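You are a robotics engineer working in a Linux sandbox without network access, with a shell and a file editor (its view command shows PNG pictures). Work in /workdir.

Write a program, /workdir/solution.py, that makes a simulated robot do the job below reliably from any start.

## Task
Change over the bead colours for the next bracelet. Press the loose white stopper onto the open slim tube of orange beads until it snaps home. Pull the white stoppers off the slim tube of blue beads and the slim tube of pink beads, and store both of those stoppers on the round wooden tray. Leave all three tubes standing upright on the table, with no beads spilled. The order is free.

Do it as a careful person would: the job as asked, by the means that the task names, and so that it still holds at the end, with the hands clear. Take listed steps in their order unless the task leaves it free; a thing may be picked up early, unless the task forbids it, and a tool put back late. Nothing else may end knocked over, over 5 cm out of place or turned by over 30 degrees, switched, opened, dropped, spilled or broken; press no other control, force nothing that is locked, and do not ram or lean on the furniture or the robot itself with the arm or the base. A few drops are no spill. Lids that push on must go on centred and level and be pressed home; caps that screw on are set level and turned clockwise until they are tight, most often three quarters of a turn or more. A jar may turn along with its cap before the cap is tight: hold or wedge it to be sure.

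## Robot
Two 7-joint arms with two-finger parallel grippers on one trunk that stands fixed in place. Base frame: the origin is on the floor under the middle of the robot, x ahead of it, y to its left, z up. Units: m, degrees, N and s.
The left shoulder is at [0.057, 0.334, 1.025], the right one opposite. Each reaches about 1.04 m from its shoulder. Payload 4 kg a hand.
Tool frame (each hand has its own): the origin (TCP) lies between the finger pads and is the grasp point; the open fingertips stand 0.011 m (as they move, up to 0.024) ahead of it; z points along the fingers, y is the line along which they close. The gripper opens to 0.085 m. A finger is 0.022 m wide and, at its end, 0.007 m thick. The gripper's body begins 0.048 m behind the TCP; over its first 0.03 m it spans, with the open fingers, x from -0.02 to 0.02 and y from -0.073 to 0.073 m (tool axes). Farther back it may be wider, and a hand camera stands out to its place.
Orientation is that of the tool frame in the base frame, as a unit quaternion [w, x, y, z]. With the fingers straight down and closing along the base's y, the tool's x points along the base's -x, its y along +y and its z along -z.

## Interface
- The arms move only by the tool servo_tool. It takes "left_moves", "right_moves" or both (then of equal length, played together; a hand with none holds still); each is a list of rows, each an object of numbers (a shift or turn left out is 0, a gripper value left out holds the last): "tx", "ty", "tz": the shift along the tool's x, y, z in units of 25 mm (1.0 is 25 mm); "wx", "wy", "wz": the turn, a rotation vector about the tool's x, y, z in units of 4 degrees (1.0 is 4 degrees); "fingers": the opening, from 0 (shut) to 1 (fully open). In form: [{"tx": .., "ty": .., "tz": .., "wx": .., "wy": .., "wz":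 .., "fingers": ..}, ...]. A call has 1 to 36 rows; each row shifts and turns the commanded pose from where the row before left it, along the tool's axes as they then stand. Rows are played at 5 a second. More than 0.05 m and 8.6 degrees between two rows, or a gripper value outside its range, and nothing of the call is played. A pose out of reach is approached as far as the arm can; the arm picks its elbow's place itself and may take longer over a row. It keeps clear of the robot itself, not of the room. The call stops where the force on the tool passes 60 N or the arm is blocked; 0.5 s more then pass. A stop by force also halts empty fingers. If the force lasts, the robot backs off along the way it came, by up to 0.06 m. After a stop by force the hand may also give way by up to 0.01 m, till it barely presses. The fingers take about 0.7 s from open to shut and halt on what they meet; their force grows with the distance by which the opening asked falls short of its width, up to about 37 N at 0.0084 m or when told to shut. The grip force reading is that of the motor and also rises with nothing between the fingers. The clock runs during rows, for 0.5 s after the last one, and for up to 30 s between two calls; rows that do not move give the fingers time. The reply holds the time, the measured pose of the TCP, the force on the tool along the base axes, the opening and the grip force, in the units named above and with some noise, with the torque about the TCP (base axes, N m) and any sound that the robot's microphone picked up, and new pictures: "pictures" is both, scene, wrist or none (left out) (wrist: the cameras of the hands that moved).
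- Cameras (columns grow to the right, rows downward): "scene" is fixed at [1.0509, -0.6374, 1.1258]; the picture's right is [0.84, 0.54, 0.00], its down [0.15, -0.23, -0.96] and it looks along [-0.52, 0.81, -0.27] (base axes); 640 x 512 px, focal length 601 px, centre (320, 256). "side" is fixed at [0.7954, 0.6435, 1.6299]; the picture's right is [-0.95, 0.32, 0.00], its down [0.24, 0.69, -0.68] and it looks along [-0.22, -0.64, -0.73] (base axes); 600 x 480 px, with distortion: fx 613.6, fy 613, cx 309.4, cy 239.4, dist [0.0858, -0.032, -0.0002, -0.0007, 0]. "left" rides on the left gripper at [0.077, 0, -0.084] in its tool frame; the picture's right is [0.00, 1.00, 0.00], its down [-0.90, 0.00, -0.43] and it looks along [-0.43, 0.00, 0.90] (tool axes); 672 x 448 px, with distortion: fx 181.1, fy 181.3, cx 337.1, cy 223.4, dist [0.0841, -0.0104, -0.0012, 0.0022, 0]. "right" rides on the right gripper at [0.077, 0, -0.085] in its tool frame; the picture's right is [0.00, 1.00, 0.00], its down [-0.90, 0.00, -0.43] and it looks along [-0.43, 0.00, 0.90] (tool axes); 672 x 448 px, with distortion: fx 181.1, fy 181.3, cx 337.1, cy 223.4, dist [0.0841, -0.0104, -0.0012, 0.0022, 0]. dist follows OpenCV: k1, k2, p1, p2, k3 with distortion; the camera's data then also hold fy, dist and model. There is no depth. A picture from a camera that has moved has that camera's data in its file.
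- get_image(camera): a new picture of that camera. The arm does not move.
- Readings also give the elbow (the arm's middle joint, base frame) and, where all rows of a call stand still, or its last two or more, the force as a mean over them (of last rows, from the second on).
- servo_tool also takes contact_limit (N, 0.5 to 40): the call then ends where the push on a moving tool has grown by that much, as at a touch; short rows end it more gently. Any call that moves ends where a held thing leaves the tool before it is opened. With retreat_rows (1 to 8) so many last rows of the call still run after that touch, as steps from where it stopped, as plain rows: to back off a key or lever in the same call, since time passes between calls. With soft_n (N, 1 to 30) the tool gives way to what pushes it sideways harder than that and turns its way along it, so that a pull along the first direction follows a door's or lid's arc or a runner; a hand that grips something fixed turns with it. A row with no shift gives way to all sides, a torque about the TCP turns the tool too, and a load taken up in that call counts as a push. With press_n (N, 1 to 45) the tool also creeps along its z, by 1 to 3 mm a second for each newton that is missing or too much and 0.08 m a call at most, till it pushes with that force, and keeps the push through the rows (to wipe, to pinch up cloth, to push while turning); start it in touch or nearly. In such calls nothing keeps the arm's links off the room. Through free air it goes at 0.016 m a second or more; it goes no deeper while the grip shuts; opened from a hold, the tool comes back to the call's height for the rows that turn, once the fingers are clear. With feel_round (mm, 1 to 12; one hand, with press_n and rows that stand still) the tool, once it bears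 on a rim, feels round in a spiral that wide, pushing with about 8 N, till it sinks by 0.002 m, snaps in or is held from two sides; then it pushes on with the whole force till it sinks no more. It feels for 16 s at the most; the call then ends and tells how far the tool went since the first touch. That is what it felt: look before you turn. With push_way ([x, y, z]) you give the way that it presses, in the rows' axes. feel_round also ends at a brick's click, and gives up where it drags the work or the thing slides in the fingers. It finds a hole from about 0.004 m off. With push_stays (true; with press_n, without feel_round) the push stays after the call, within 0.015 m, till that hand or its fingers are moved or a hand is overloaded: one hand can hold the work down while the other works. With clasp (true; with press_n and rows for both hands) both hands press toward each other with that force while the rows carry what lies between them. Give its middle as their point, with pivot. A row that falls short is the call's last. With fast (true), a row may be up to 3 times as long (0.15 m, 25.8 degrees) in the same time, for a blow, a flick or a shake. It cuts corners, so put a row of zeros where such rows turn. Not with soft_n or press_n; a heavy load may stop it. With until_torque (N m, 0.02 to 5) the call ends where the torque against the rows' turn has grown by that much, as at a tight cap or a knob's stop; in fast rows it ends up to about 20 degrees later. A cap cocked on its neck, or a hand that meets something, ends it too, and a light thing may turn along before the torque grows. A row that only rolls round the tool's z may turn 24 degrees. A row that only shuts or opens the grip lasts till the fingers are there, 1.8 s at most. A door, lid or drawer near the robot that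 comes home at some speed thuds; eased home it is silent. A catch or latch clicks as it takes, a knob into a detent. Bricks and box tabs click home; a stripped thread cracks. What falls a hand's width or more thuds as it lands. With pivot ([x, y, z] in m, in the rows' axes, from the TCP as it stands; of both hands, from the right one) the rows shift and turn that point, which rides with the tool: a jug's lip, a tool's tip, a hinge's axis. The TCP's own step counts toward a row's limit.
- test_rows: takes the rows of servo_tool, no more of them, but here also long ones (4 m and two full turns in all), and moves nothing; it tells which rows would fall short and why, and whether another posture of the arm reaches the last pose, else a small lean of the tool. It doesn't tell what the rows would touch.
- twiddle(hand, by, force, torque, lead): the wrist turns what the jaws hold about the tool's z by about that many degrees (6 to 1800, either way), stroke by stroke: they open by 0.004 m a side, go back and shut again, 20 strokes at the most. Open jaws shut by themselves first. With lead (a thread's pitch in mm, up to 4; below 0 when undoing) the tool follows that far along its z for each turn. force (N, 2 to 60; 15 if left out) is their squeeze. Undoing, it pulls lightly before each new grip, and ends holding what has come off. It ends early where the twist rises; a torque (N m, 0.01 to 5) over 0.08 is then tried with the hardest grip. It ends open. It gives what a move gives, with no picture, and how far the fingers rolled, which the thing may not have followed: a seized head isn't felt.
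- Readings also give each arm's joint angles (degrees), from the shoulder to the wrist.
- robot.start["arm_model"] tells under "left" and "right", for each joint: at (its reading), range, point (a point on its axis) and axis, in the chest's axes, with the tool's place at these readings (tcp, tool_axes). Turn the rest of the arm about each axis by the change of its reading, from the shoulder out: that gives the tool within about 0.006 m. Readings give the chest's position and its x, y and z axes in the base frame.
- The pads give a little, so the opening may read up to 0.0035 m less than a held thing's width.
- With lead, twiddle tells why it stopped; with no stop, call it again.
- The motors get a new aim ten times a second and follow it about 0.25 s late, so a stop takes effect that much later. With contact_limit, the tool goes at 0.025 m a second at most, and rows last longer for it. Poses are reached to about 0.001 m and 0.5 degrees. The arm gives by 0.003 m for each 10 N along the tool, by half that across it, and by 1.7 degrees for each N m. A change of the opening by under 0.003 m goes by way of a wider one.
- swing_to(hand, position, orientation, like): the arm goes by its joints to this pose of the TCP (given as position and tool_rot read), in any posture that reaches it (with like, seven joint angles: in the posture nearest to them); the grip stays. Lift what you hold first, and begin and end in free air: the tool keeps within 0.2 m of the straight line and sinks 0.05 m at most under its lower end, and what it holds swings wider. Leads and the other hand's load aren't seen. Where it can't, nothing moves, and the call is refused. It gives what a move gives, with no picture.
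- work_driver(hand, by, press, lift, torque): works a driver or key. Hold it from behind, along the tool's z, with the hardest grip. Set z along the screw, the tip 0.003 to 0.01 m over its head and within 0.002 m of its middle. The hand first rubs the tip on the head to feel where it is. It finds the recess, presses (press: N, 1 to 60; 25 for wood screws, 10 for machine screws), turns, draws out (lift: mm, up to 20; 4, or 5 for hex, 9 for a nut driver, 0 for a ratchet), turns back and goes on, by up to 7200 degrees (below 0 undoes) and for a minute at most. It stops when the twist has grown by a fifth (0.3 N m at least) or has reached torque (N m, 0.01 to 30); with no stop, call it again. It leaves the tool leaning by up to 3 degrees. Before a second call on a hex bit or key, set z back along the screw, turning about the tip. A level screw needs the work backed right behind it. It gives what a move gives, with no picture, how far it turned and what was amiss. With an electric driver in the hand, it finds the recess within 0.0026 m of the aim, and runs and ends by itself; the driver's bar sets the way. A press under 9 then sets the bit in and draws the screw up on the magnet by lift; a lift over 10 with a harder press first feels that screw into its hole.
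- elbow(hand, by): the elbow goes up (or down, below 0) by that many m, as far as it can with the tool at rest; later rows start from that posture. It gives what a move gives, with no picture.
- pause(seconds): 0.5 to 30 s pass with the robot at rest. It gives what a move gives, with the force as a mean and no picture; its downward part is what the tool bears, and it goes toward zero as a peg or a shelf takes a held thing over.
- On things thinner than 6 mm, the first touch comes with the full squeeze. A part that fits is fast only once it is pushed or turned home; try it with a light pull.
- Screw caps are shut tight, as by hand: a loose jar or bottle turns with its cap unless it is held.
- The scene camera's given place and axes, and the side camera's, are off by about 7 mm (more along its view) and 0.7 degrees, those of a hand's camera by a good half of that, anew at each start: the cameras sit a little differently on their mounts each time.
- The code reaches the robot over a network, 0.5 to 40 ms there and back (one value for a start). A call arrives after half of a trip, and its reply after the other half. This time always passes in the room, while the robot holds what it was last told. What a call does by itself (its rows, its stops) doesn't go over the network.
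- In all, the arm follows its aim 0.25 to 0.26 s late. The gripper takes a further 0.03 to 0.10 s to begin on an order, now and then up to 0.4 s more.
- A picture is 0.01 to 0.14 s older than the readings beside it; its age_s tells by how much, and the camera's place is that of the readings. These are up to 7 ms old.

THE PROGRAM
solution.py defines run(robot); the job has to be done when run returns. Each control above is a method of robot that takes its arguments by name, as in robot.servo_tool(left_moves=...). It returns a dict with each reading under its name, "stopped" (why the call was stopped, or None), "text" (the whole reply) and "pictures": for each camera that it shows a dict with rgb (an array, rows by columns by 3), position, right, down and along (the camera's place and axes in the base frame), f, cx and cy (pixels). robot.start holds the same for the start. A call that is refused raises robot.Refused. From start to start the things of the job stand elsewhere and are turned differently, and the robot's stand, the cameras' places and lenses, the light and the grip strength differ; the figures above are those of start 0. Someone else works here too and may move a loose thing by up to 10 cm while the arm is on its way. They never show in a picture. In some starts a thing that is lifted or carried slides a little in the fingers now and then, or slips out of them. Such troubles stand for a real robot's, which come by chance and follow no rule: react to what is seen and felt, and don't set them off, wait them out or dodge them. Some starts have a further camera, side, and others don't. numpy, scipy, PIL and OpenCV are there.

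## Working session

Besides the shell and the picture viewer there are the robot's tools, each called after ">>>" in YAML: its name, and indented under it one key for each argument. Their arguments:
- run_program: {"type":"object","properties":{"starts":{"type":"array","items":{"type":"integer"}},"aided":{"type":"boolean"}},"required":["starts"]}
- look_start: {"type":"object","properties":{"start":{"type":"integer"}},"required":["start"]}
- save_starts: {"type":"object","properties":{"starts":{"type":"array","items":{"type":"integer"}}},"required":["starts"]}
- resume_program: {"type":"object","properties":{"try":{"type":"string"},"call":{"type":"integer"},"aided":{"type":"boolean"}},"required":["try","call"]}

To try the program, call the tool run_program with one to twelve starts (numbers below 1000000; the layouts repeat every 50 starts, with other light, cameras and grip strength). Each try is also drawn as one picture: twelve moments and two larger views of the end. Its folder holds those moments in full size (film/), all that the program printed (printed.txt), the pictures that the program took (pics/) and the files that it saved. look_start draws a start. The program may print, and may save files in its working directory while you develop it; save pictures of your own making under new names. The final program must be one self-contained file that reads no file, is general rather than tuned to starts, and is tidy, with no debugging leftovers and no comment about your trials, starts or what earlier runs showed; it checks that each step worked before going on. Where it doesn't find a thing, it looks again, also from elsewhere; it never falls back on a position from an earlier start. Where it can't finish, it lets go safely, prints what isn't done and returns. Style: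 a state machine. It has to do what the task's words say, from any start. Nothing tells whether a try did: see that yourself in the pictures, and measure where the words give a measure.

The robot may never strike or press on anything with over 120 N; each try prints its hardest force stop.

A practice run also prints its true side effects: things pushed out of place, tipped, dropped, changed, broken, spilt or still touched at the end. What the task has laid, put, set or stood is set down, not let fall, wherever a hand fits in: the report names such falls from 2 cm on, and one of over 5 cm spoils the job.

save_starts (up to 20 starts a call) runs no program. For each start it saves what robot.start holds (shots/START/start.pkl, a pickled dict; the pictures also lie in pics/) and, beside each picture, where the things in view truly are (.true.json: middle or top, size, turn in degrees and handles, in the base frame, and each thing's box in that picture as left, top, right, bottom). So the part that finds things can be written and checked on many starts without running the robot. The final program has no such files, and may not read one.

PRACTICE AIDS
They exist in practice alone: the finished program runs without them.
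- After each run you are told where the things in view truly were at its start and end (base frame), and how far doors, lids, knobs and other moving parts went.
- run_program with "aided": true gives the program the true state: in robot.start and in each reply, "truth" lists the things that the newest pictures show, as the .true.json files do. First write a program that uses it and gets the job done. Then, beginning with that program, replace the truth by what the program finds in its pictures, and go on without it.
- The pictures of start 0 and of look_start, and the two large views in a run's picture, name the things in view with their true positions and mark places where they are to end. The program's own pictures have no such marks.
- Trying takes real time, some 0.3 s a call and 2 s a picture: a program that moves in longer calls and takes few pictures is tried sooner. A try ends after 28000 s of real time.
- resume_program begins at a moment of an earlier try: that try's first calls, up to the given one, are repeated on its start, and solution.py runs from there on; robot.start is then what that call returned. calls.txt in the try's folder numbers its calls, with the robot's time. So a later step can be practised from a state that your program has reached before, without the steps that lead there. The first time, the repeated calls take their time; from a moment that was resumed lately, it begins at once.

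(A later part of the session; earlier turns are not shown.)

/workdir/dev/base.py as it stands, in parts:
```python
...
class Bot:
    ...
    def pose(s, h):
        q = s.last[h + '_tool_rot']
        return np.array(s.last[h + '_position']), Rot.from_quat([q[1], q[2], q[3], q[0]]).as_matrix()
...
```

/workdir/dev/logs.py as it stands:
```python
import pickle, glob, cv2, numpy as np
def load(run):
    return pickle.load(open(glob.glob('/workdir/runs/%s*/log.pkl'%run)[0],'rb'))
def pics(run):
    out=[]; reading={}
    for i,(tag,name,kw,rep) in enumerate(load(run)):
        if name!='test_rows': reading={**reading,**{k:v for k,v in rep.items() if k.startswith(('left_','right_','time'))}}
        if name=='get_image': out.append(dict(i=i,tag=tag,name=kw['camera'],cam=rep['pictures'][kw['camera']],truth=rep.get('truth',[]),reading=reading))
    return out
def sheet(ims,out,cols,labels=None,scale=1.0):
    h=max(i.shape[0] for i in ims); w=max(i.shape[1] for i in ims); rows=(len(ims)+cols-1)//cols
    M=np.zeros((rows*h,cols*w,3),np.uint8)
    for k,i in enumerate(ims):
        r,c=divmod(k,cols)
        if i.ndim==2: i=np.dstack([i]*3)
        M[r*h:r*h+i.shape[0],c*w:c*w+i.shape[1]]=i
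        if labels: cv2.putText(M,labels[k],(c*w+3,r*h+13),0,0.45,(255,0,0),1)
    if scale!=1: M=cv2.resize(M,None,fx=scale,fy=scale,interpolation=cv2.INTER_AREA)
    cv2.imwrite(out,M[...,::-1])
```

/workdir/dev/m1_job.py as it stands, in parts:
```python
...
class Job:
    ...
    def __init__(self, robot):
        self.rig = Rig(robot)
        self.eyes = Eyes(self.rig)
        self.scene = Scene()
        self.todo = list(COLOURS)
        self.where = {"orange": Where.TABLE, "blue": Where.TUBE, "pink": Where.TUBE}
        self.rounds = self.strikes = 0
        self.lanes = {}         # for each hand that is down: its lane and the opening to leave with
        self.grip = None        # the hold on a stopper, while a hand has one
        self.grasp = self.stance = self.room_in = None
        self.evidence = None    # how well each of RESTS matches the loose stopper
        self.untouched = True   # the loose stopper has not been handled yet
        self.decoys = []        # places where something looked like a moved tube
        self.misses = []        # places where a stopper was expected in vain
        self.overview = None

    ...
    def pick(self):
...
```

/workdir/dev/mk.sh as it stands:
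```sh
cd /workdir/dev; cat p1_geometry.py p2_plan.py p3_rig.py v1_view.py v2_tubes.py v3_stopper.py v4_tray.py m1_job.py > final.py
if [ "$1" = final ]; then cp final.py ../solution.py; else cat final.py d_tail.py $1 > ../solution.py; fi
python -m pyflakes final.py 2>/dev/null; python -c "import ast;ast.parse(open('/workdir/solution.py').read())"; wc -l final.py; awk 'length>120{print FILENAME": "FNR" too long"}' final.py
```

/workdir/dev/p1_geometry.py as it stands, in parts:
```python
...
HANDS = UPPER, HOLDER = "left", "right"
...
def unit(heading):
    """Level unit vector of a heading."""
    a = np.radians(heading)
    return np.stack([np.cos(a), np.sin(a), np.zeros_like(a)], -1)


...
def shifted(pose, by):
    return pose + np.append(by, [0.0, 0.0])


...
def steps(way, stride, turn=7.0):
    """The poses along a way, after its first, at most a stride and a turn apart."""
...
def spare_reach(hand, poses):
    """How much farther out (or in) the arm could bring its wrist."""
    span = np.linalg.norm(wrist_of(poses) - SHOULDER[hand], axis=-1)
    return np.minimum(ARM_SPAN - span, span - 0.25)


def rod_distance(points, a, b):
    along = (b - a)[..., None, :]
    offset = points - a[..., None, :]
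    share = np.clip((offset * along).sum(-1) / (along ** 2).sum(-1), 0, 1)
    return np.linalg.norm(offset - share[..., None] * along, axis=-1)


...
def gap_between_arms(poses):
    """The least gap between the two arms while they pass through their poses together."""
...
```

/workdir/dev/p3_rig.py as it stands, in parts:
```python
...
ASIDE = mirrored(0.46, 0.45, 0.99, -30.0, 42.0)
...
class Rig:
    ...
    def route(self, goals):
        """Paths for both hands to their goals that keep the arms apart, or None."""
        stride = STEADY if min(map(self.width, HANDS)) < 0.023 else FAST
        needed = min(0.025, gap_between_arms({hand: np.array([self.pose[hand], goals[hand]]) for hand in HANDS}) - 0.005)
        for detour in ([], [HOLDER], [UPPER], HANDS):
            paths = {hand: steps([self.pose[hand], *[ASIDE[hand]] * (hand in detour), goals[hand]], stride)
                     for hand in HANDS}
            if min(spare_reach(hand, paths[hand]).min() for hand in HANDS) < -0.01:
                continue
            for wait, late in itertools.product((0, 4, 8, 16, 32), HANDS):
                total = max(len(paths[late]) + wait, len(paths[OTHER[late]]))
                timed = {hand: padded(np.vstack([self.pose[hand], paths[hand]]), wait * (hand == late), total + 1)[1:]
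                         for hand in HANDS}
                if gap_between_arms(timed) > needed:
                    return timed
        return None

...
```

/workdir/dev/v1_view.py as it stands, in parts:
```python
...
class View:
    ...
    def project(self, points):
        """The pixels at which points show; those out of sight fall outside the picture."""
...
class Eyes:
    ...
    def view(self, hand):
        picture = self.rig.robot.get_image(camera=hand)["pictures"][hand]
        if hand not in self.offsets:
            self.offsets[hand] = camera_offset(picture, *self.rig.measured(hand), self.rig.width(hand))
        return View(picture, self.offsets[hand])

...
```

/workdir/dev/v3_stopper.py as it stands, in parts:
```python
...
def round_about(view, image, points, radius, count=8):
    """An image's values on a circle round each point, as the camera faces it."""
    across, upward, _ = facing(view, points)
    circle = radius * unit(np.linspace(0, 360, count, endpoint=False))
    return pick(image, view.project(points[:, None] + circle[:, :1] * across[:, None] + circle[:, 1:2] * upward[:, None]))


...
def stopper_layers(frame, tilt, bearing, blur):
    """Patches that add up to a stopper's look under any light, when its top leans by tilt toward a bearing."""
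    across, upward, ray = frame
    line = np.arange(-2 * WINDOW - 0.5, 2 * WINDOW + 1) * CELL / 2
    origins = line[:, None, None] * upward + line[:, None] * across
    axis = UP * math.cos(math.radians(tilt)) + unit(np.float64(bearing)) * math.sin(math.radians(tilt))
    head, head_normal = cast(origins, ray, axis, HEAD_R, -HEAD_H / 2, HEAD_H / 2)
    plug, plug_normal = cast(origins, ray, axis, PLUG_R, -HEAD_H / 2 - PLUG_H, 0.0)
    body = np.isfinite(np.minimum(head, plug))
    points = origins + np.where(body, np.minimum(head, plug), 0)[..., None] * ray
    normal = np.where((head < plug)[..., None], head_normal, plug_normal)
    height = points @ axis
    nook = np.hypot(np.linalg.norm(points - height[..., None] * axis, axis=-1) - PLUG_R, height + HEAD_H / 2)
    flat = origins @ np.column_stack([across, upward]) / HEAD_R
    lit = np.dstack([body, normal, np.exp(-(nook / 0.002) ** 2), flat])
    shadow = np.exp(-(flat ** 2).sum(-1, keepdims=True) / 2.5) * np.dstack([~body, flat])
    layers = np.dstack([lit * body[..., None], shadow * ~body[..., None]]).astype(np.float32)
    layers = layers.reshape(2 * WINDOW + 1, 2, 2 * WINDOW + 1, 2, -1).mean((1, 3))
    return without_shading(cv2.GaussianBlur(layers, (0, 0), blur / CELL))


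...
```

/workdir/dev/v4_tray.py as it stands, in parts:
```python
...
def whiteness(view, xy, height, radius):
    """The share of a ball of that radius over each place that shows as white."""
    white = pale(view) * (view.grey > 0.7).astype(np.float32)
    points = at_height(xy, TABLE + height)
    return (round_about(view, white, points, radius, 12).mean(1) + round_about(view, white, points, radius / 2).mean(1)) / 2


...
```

```bash
cd /workdir/dev; export OMP_NUM_THREADS=1; python - <<'E'
import re
def sub(f,a,b):
    s=open(f).read(); assert s.count(a)==1,(f,a,s.count(a)); open(f,'w').write(s.replace(a,b))
sub('p1_geometry.py','''def rod_distance(points, a, b):''','''def bowed_steps(hand, way, stride):
    """The steps along a way, bent forward where the wrist would pass too near the shoulder."""
    poses = []
    for a, b in zip(way[:-1], way[1:]):
        legs = [steps([a, shifted((a + b) / 2, [bow, 0.0, 0.0]), b], stride) for bow in (0.0, 0.06, 0.12, 0.18)]
        poses.extend(max(legs, key=lambda leg: min(spare_reach(hand, leg).min(), 0.02)))
    return np.array(poses)


def rod_distance(points, a, b):''')
sub('p3_rig.py','''        needed = min(0.025, gap_between_arms({hand: np.array([self.pose[hand], goals[hand]]) for hand in HANDS}) - 0.005)
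        for detour in ([], [HOLDER], [UPPER], HANDS):
            paths = {hand: steps([self.pose[hand], *[ASIDE[hand]] * (hand in detour), goals[hand]], stride)
                     for hand in HANDS}
''','''        ends = {hand: np.array([self.pose[hand], goals[hand]]) for hand in HANDS}
        needed = min(0.025, gap_between_arms(ends) - 0.005)
        for detour in ([], [HOLDER], [UPPER], HANDS):
            paths = {hand: bowed_steps(hand, [start, *[ASIDE[hand]] * (hand in detour), goal], stride)
                     for hand, (start, goal) in ends.items()}
''')
sub('v3_stopper.py','''    circle = radius * unit(np.linspace(0, 360, count, endpoint=False))
    return pick(image, view.project(points[:, None] + circle[:, :1] * across[:, None] + circle[:, 1:2] * upward[:, None]))
''','''    circle = radius * unit(np.linspace(0, 360, count, endpoint=False))[:, :2]
    return pick(image, view.project(points[:, None] + circle @ np.stack([across, upward], 1)))
''')
sub('v4_tray.py','''    return (round_about(view, white, points, radius, 12).mean(1) + round_about(view, white, points, radius / 2).mean(1)) / 2
''','''    outer, inner = round_about(view, white, points, radius, 12), round_about(view, white, points, radius / 2)
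    return (outer.mean(1) + inner.mean(1)) / 2
''')
sub('m1_job.py','self.grasp = self.stance = self.room_in = None','self.grasp = self.stance = self.move = None')
E
bash mk.sh; python t_route.py | sed 's/np.float64//g'
```

```text
1474 final.py
[0.041, 0.104, 0.223, 0.227, 0.119]
6 ['anyhow right -20 -10 16', array([  0.581,   0.044,   0.788, -40.   , -10.   ]), 14, 24, 14, 28, 27, 27, 14] 0.3
12 [18, 10, 16, 24, "pink -1000 SHIFT ('blue', 'left', -40, array([ 0.   , -0.045]))", 30, 30, 12] 1.6
26 [20, "orange -1000 SHIFT ('orange', 'left', 0, array([-0.022, -0.039]))", 20, 18, 22, 34, 34, 16] 1.1
31 [18, 16, "blue -28 SHIFT ('blue', 'left', 0, array([-0.11,  0.  ]))", 10, 20, 24, 24, 16] 2.0
39 [20, 18, "blue -1000 SHIFT ('pink', 'left', -40, array([-0.025,  0.   ]))", 10, 24, "pink -1000 SHIFT ('orange', 'left', -20, array([ 0.   , -0.025]))", 27, 27, 16] 2.0
```

>>> run_program:
  starts: [0,1,2,7]
  aided: true

```text
start 0: the program ran to its end; ended at 156 s after 113 calls; force stops 0; side effects: none; picture: runs/009_start0/film.png
truly, at the start (base frame, m): seed bead tube middle [0.714, 0.086, 0.8], turned 108.0 degrees; seed bead tube middle [0.548, -0.088, 0.8], turned -64.0 degrees; round wooden tray middle [0.884, 0.081, 0.766], turned -150.0 degrees; seed bead tube middle [0.598, 0.269, 0.8], turned 83.0 degrees; bead tube stopper middle [0.598, 0.269, 0.842], turned 83.0 degrees; bead tube stopper middle [0.548, -0.088, 0.842], turned -64.0 degrees; bead tube stopper middle [0.67, -0.07, 0.767], turned -90.0 degrees; resin pendant middle [0.853, 0.356, 0.763], turned -60.0 degrees; resin pendant middle [0.853, 0.449, 0.763], turned -110.0 degrees; resin pendant middle [0.865, 0.402, 0.763], turned -85.0 degrees; tool drawer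 middle [0.739, 0.37, 0.641], slid to 0.0 (shut 0.0, open 0.32)
truly, at the end (base frame, m): seed bead tube middle [0.715, 0.086, 0.8], turned 108.0 degrees; seed bead tube middle [0.548, -0.088, 0.8], turned -64.0 degrees; round wooden tray middle [0.884, 0.081, 0.766], turned -150.0 degrees; seed bead tube middle [0.599, 0.268, 0.8], turned 83.0 degrees; bead tube stopper middle [0.715, 0.086, 0.842], turned -111.0 degrees; glue tube cap middle [0.828, 0.091, 0.77], turned -48.0 degrees; long beading needle middle [0.851, 0.064, 0.826], turned -153.0 degrees; long beading needle middle [0.852, 0.064, 0.826], turned -153.0 degrees; long beading needle middle [0.852, 0.063, 0.827], turned -152.0 degrees; resin pendant middle [0.853, 0.356, 0.763], turned -60.0 degrees; long beading needle middle [0.855, 0.062, 0.827], turned -153.0 degrees; polished cabochon stone middle [0.825, -0.42, 0.765], turned -90.0 degrees
truly, parts that move: tool drawer slides from 0 (shut) to 320 (open) mm: 0 at the start, 0 to 0 on the way, 0 at the end; round nose pliers handle turns from 0 (shut) to 13 (open) degrees: -0 at the start, -0 to -0 on the way, -0 at the end
The job is done.
156.1 wake survey find inspect pick hold press hold pull store hold pull store check

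start 1: the program ran to its end; ended at 165 s after 116 calls; force stops 0; side effects: none; picture: runs/009_start1/film.png
truly, at the start (base frame, m): seed bead tube middle [0.57, -0.052, 0.8], turned 150.0 degrees; seed bead tube middle [0.574, 0.027, 0.8], turned -119.0 degrees; round wooden tray middle [0.834, 0.031, 0.766], turned -150.0 degrees; seed bead tube middle [0.771, 0.241, 0.8], turned 51.0 degrees; bead tube stopper middle [0.574, 0.027, 0.842], turned -119.0 degrees; bead tube stopper middle [0.62, -0.12, 0.767], turned -90.0 degrees; bead tube stopper middle [0.771, 0.241, 0.842], turned 51.0 degrees; resin pendant middle [0.803, 0.306, 0.763], turned -60.0 degrees
truly, at the end (base frame, m): seed bead tube middle [0.57, -0.052, 0.8], turned 149.0 degrees; seed bead tube middle [0.574, 0.025, 0.8], turned -118.0 degrees; round wooden tray middle [0.834, 0.031, 0.766], turned -150.0 degrees; seed bead tube middle [0.773, 0.24, 0.8], turned 50.0 degrees; bead tube stopper middle [0.57, -0.052, 0.842], turned 170.0 degrees; resin pendant middle [0.803, 0.306, 0.763], turned -60.0 degrees; resin pendant middle [0.815, 0.352, 0.763], turned -85.0 degrees; glue tube cap middle [0.778, 0.041, 0.77], turned -48.0 degrees; resin pendant middle [0.803, 0.399, 0.763], turned -110.0 degrees; long beading needle middle [0.801, 0.014, 0.826], turned -153.0 degrees; long beading needle middle [0.802, 0.014, 0.826], turned -153.0 degrees; long beading needle middle [0.802, 0.013, 0.827], turned -152.0 degrees; small glue tube middle [0.807, 0.066, 0.771], turned -48.0 degrees; long beading needle middle [0.805, 0.012, 0.827], turned -153.0 degrees; polished cabochon stone middle [0.775, -0.47, 0.765], turned -90.0 degrees; glue tube cap middle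 [0.795, 0.035, 0.77], turned -48.0 degrees
truly, parts that move: tool drawer slides from 0 (shut) to 320 (open) mm: 0 at the start, 0 to 0 on the way, 0 at the end; round nose pliers handle turns from 0 (shut) to 13 (open) degrees: -0 at the start, -0 to -0 on the way, -0 at the end; spinner switch turns from -20 (shut) to 20 (open) degrees: -20 at the start, -20 to -20 on the way, -20 at the end
The job is done.
165.1 wake survey find inspect pick hold press hold pull store hold pull store check

start 2: the program ran to its end; ended at 167 s after 125 calls; force stops 0; side effects: none; picture: runs/009_start2/film.png
truly, at the start (base frame, m): seed bead tube middle [0.644, -0.359, 0.8], turned 65.0 degrees; seed bead tube middle [0.588, 0.135, 0.8], turned -176.0 degrees; round wooden tray middle [0.784, -0.019, 0.766], turned -150.0 degrees; seed bead tube middle [0.557, -0.114, 0.8], turned 59.0 degrees; bead tube stopper middle [0.588, 0.135, 0.842], turned -176.0 degrees; bead tube stopper middle [0.557, -0.114, 0.842], turned 59.0 degrees; bead tube stopper middle [0.57, -0.17, 0.767], turned -90.0 degrees; long beading needle middle [0.751, -0.036, 0.826], turned -153.0 degrees; long beading needle middle [0.752, -0.036, 0.826], turned -153.0 degrees; long beading needle middle [0.752, -0.037, 0.827], turned -152.0 degrees; long beading needle middle [0.755, -0.038, 0.827], turned -153.0 degrees; glue tube cap middle [0.728, -0.009, 0.77], turned -48.0 degrees; glue tube cap middle [0.745, -0.015, 0.77], turned -48.0 degrees
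truly, at the end (base frame, m): seed bead tube middle [0.644, -0.359, 0.8], turned 64.0 degrees; seed bead tube middle [0.587, 0.135, 0.8], turned -177.0 degrees; round wooden tray middle [0.784, -0.019, 0.766], turned -150.0 degrees; seed bead tube middle [0.556, -0.114, 0.8], turned 59.0 degrees; bead tube stopper middle [0.644, -0.359, 0.842], turned -161.0 degrees; resin pendant middle [0.753, 0.256, 0.763], turned -60.0 degrees; resin pendant middle [0.765, 0.302, 0.763], turned -85.0 degrees; resin pendant middle [0.753, 0.349, 0.763], turned -110.0 degrees; long beading needle middle [0.751, -0.036, 0.826], turned -153.0 degrees; long beading needle middle [0.752, -0.037, 0.827], turned -152.0 degrees; long beading needle middle [0.752, -0.036, 0.826], turned -153.0 degrees; long beading needle middle [0.755, -0.038, 0.827], turned -153.0 degrees; small flowered vase middle [0.749, -0.047, 0.789], turned -150.0 degrees; glue tube cap middle [0.728, -0.009, 0.77], turned -48.0 degrees; round nose pliers handle middle [0.808, 0.171, 0.764], turned to -0.0 degrees (shut 0.0, open 13.0); glue tube cap middle [0.745, -0.015, 0.77], turned -48.0 degrees
truly, parts that move: round nose pliers handle turns from 0 (shut) to 13 (open) degrees: -0 at the start, -0 to -0 on the way, -0 at the end
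HOLD: out of reach
The job is done.
167.0 wake survey find inspect pick recover survey hold press hold pull store hold pull store check

start 7: the program ran to its end; ended at 167 s after 125 calls; force stops 0; side effects: none; picture: runs/009_start7/film.png
truly, at the start (base frame, m): seed bead tube middle [0.764, -0.076, 0.8], turned 153.0 degrees; seed bead tube middle [0.591, -0.164, 0.8], turned -10.0 degrees; round wooden tray middle [0.784, 0.081, 0.766], turned -150.0 degrees; seed bead tube middle [0.627, 0.218, 0.8], turned 157.0 degrees; bead tube stopper middle [0.591, -0.164, 0.842], turned -10.0 degrees; bead tube stopper middle [0.627, 0.218, 0.842], turned 157.0 degrees; bead tube stopper middle [0.57, -0.07, 0.767], turned -90.0 degrees; long beading needle middle [0.752, 0.064, 0.826], turned -153.0 degrees; long beading needle middle [0.752, 0.063, 0.827], turned -152.0 degrees; long beading needle middle [0.755, 0.062, 0.827], turned -153.0 degrees; glue tube cap middle [0.728, 0.091, 0.77], turned -48.0 degrees; small flowered vase middle [0.749, 0.053, 0.789], turned -150.0 degrees; glue tube cap middle [0.745, 0.085, 0.77], turned -48.0 degrees; small glue tube middle [0.757, 0.116, 0.771], turned -48.0 degrees
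truly, at the end (base frame, m): seed bead tube middle [0.762, -0.076, 0.8], turned 152.0 degrees; seed bead tube middle [0.589, -0.163, 0.8], turned -8.0 degrees; round wooden tray middle [0.784, 0.081, 0.766], turned -150.0 degrees; seed bead tube middle [0.627, 0.218, 0.8], turned 157.0 degrees; glue tube cap middle [0.728, 0.091, 0.77], turned -48.0 degrees; bead tube stopper middle [0.762, -0.076, 0.842], turned -53.0 degrees; long beading needle middle [0.751, 0.064, 0.826], turned -153.0 degrees; long beading needle middle [0.752, 0.064, 0.826], turned -153.0 degrees; long beading needle middle [0.752, 0.063, 0.827], turned -152.0 degrees; long beading needle middle [0.755, 0.062, 0.827], turned -153.0 degrees; resin pendant middle [0.753, 0.356, 0.763], turned -60.0 degrees; small glue tube middle [0.756, 0.116, 0.771], turned -48.0 degrees; glue tube cap middle [0.745, 0.085, 0.77], turned -48.0 degrees; polished cabochon stone middle [0.725, -0.42, 0.765], turned -90.0 degrees; small flowered vase middle [0.749, 0.053, 0.789], turned -150.0 degrees; small glue tube middle [0.773, 0.11, 0.769], turned -48.0 degrees
truly, parts that move: round nose pliers handle turns from 0 (shut) to 13 (open) degrees: -0 at the start, -0 to -0 on the way, -0 at the end
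STORE: stopped in row 6 (left hand): the held thing left the tool; the commanded pose is now the measured one
The job is done.
166.6 wake survey find inspect pick hold press hold pull recover survey find hold pull store check
```

```bash
cd /workdir/runs; cat 009_start7/notes.txt | cut -c1-220; echo; grep -n -B3 -A6 '!!' 009_start2/notes.txt | cut -c1-420
```

```text
3 13.9 wake -> SURVEY  (cpu 0.0)
7 14.9 survey -> CHOOSE {'p': ([0.6275, 0.219 ]), 'b': ([ 0.5927, -0.163 ]), 'o': ([ 0.7665, -0.0746])} tray [0.7795 0.084 ] vase [0.7549 0.054 ] edge 0.436 (cpu 1.2)
11 17.0 find -> CHOOSE [ 0.571 -0.072] rest 0 0 margin 1.00 (cpu 3.2)
11 17.0 choose -> INSPECT Grasp(hand='left', heading=(-50.0), pick=55.0, put=55.0, z=0.7662) (cpu 0.1)
19 26.4 inspect -> PICK [ 0.5699 -0.0701] rest 0 0 margin 1.37 (cpu 0.7)
23 32.4 pick -> WITHDRAW Grip(hand='left', lean=(55.0), width=0.0193, level=True, head=([-0.0094,  0.    ,  0.0232])) (cpu 0.0)
24 34.1 choose -> HOLD Stance(hold=((80.0), 70.0), pinch=((-20.0), (55.0))) (cpu 0.0)
34 45.7 hold -> PRESS [ 0.7633 -0.0753] w 0.0183 (cpu 0.2)
37    54.5 ['the left tool went since the first touch: [-0.0041, 0.0005, -0.005]', 'stopped in row 6 (left hand): it sank and bears again, or is held from two sides']
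38    56.2 ['heard: snap']
41 61.8 press -> WITHDRAW  (cpu 0.0)
44 67.0 choose -> HOLD Stance(hold=((60.0), 70.0), pinch=((-70.0), 45.0)) (cpu 0.0)
55 77.5 hold -> PULL [ 0.5895 -0.1627] w 0.0176 (cpu 0.2)
58    83.0 ['heard: pop']
58 83.0 pull -> WITHDRAW Grip(hand='left', lean=(45.0), width=0.0197, level=True, head=([-0.0071, -0.    ,  0.0201])) (cpu 0.0)
67    97.5 ['heard: thud', 'stopped in row 6 (left hand): the held thing left the tool; the commanded pose i']
67   !! store stopped in row 6 (left hand): the held thing left the tool; the commanded pose is now the measured one
68 99.5 recover -> SURVEY  (cpu 0.0)
73 104.4 survey -> CHOOSE {'p': ([0.6273, 0.2189]), 'b': ([ 0.5906, -0.1622]), 'o': ([ 0.7644, -0.0741])} tray [0.7825 0.0855] vase [0.7545 0.0547] edge 0.436 (cpu 0.9)
81 113.7 find -> CHOOSE  (cpu 3.5)
81 113.7 choose -> HOLD Stance(hold=((60.0), 70.0), pinch=((-70.0), 45.0)) (cpu 0.0)
91 126.4 hold -> PULL [0.627  0.2191] w 0.0184 (cpu 0.2)
94    131.8 ['heard: pop']
94 131.8 pull -> WITHDRAW Grip(hand='left', lean=(45.0), width=0.0195, level=True, head=([-0.0073,  0.    ,  0.0211])) (cpu 0.0)
109    153.2 ['stopped in row 10 (left hand): the force on the tool changed by as much as was a']
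117 162.0 store -> CHOOSE  (cpu 1.2)
126 166.6 check -> DONE  (cpu 1.0)

9-24    REFUSED swing_to it found no way there; nothing moved
10-24    REFUSED swing_to it found no way there; nothing moved
11-25    test left hand would fall short: row 16, 17, 19, 20, 21 (row 16: joint 7 at its end (1 is at the shoulder); short by 0.049 m and 1.0 degrees; another posture of the arm reaches the last pose)
12:25   !! hold out of reach
13-25 35.5 recover -> SURVEY  (cpu 0.0)
14-29 41.0 survey -> CHOOSE {'p': ([ 0.557 , -0.1118]), 'o': ([ 0.6451, -0.357 ]), 'b': ([0.5881, 0.1412])} tray [ 0.7825 -0.016 ] vase [ 0.7538 -0.0451] edge 0.436 (cpu 0.8)
15-29 41.0 choose -> HOLD Stance(hold=((80.0), 70.0), pinch=((-50.0), (55.0))) (cpu 0.0)
16-38 56.0 hold -> PRESS [ 0.6433 -0.359 ] w 0.0179 (cpu 0.2)
17-41    65.1 ['the left tool went since the first touch: [0.0006, 0.001, -0.0012]', 'heard: snap', 'stopped in row 6 (left hand): it sank and bears again, or is held from two sides']
18-43 68.2 press -> WITHDRAW  (cpu 0.0)
```

View /workdir/runs/009_start7/film.png

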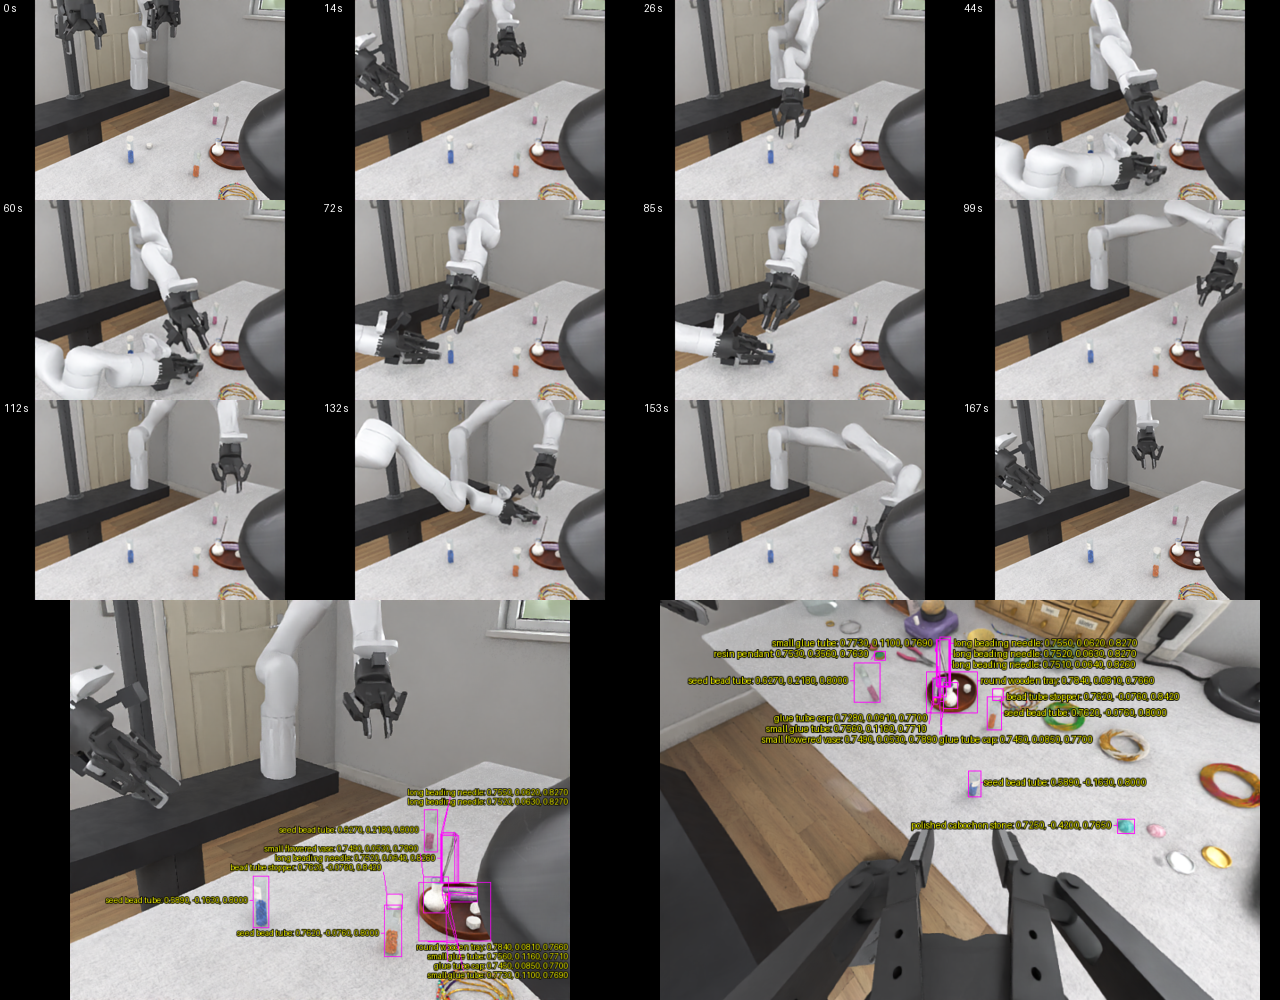

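```bash
cd /workdir/runs; ls 009_start7 009_start7/film; ls 009_start7/pics | head -5; cd ../dev; python - <<'E'
from logs import *
for r in ('009_start0','009_start1','009_start2','009_start7'):
    P=pics(r)
    for p in P[-7:]:
        print(r,p['i'],p['tag'],p['name'],[(t['centre'],t['tilt']) for t in p['truth'] if t['name']=='bead tube stopper'])
print(P[-1]['truth'][0])
E
```

```text
009_start7:
calls.txt
film
film.png
log.pkl
notes.txt
pics
printed.txt
solution.py

009_start7/film:
00_0s.png
01_14s.png
02_26s.png
03_44s.png
04_60s.png
05_72s.png
06_85s.png
07_99s.png
08_112s.png
09_132s.png
10_153s.png
11_167s.png
000_left.json
000_left.png
000_right.json
000_right.png
000_scene.json
009_start0 95 pink store right [([0.884, 0.13, 0.922], 7), ([0.922, 0.071, 0.771], 0), ([0.715, 0.086, 0.842], 0)]
009_start0 97 pink store left [([0.885, 0.129, 0.827], 7), ([0.922, 0.071, 0.771], 0)]
009_start0 105 pink store left [([0.715, 0.086, 0.842], 0), ([0.91, 0.097, 0.771], 0)]
009_start0 108 end check left [([0.715, 0.086, 0.842], 0)]
009_start0 109 end check right [([0.715, 0.086, 0.842], 0)]
009_start0 112 end check left [([0.715, 0.086, 0.842], 0)]
009_start0 113 end check right [([0.715, 0.086, 0.842], 0)]
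009_start1 96 pink store right [([0.843, 0.072, 0.922], 0), ([0.873, 0.012, 0.771], 0)]
009_start1 98 pink store left [([0.844, 0.07, 0.83], 3), ([0.873, 0.012, 0.771], 0)]
009_start1 107 pink store left [([0.859, 0.039, 0.771], 0)]
009_start1 111 end check left [([0.57, -0.052, 0.842], 0)]
009_start1 112 end check right [([0.57, -0.052, 0.842], 0)]
009_start1 115 end check left [([0.57, -0.052, 0.842], 0)]
009_start1 116 end check right [([0.57, -0.052, 0.842], 0)]
009_start2 104 pink store right [([0.795, 0.025, 0.919], 0), ([0.818, -0.042, 0.771], 0)]
009_start2 106 pink store left [([0.795, 0.024, 0.829], 0), ([0.818, -0.042, 0.771], 0)]
009_start2 114 pink store left [([0.811, -0.008, 0.771], 0)]
009_start2 118 end check left [([0.644, -0.359, 0.842], 0)]
009_start2 119 end check right [([0.644, -0.359, 0.842], 0)]
009_start2 122 end check left [([0.644, -0.359, 0.842], 0)]
009_start2 123 end check right [([0.644, -0.359, 0.842], 0)]
009_start7 104 pink store right [([0.806, 0.095, 0.921], 14), ([0.803, 0.087, 0.772], 47), ([0.762, -0.076, 0.842], 0)]
009_start7 106 pink store left [([0.809, 0.098, 0.82], 14), ([0.803, 0.087, 0.772], 47)]
009_start7 116 pink store left [([0.803, 0.087, 0.772], 47)]
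009_start7 120 end check left [([0.762, -0.076, 0.842], 0)]
009_start7 121 end check right [([0.762, -0.076, 0.842], 0)]
009_start7 124 end check left [([0.762, -0.076, 0.842], 0)]
009_start7 125 end check right [([0.762, -0.076, 0.842], 0)]
{'name': 'seed bead tube', 'centre': [0.762, -0.076, 0.8], 'size': [0.019, 0.019, 0.08], 'yaw': 152.0, 'tilt': 0, 'foot_top_z': [0.76, 0.84]}
```

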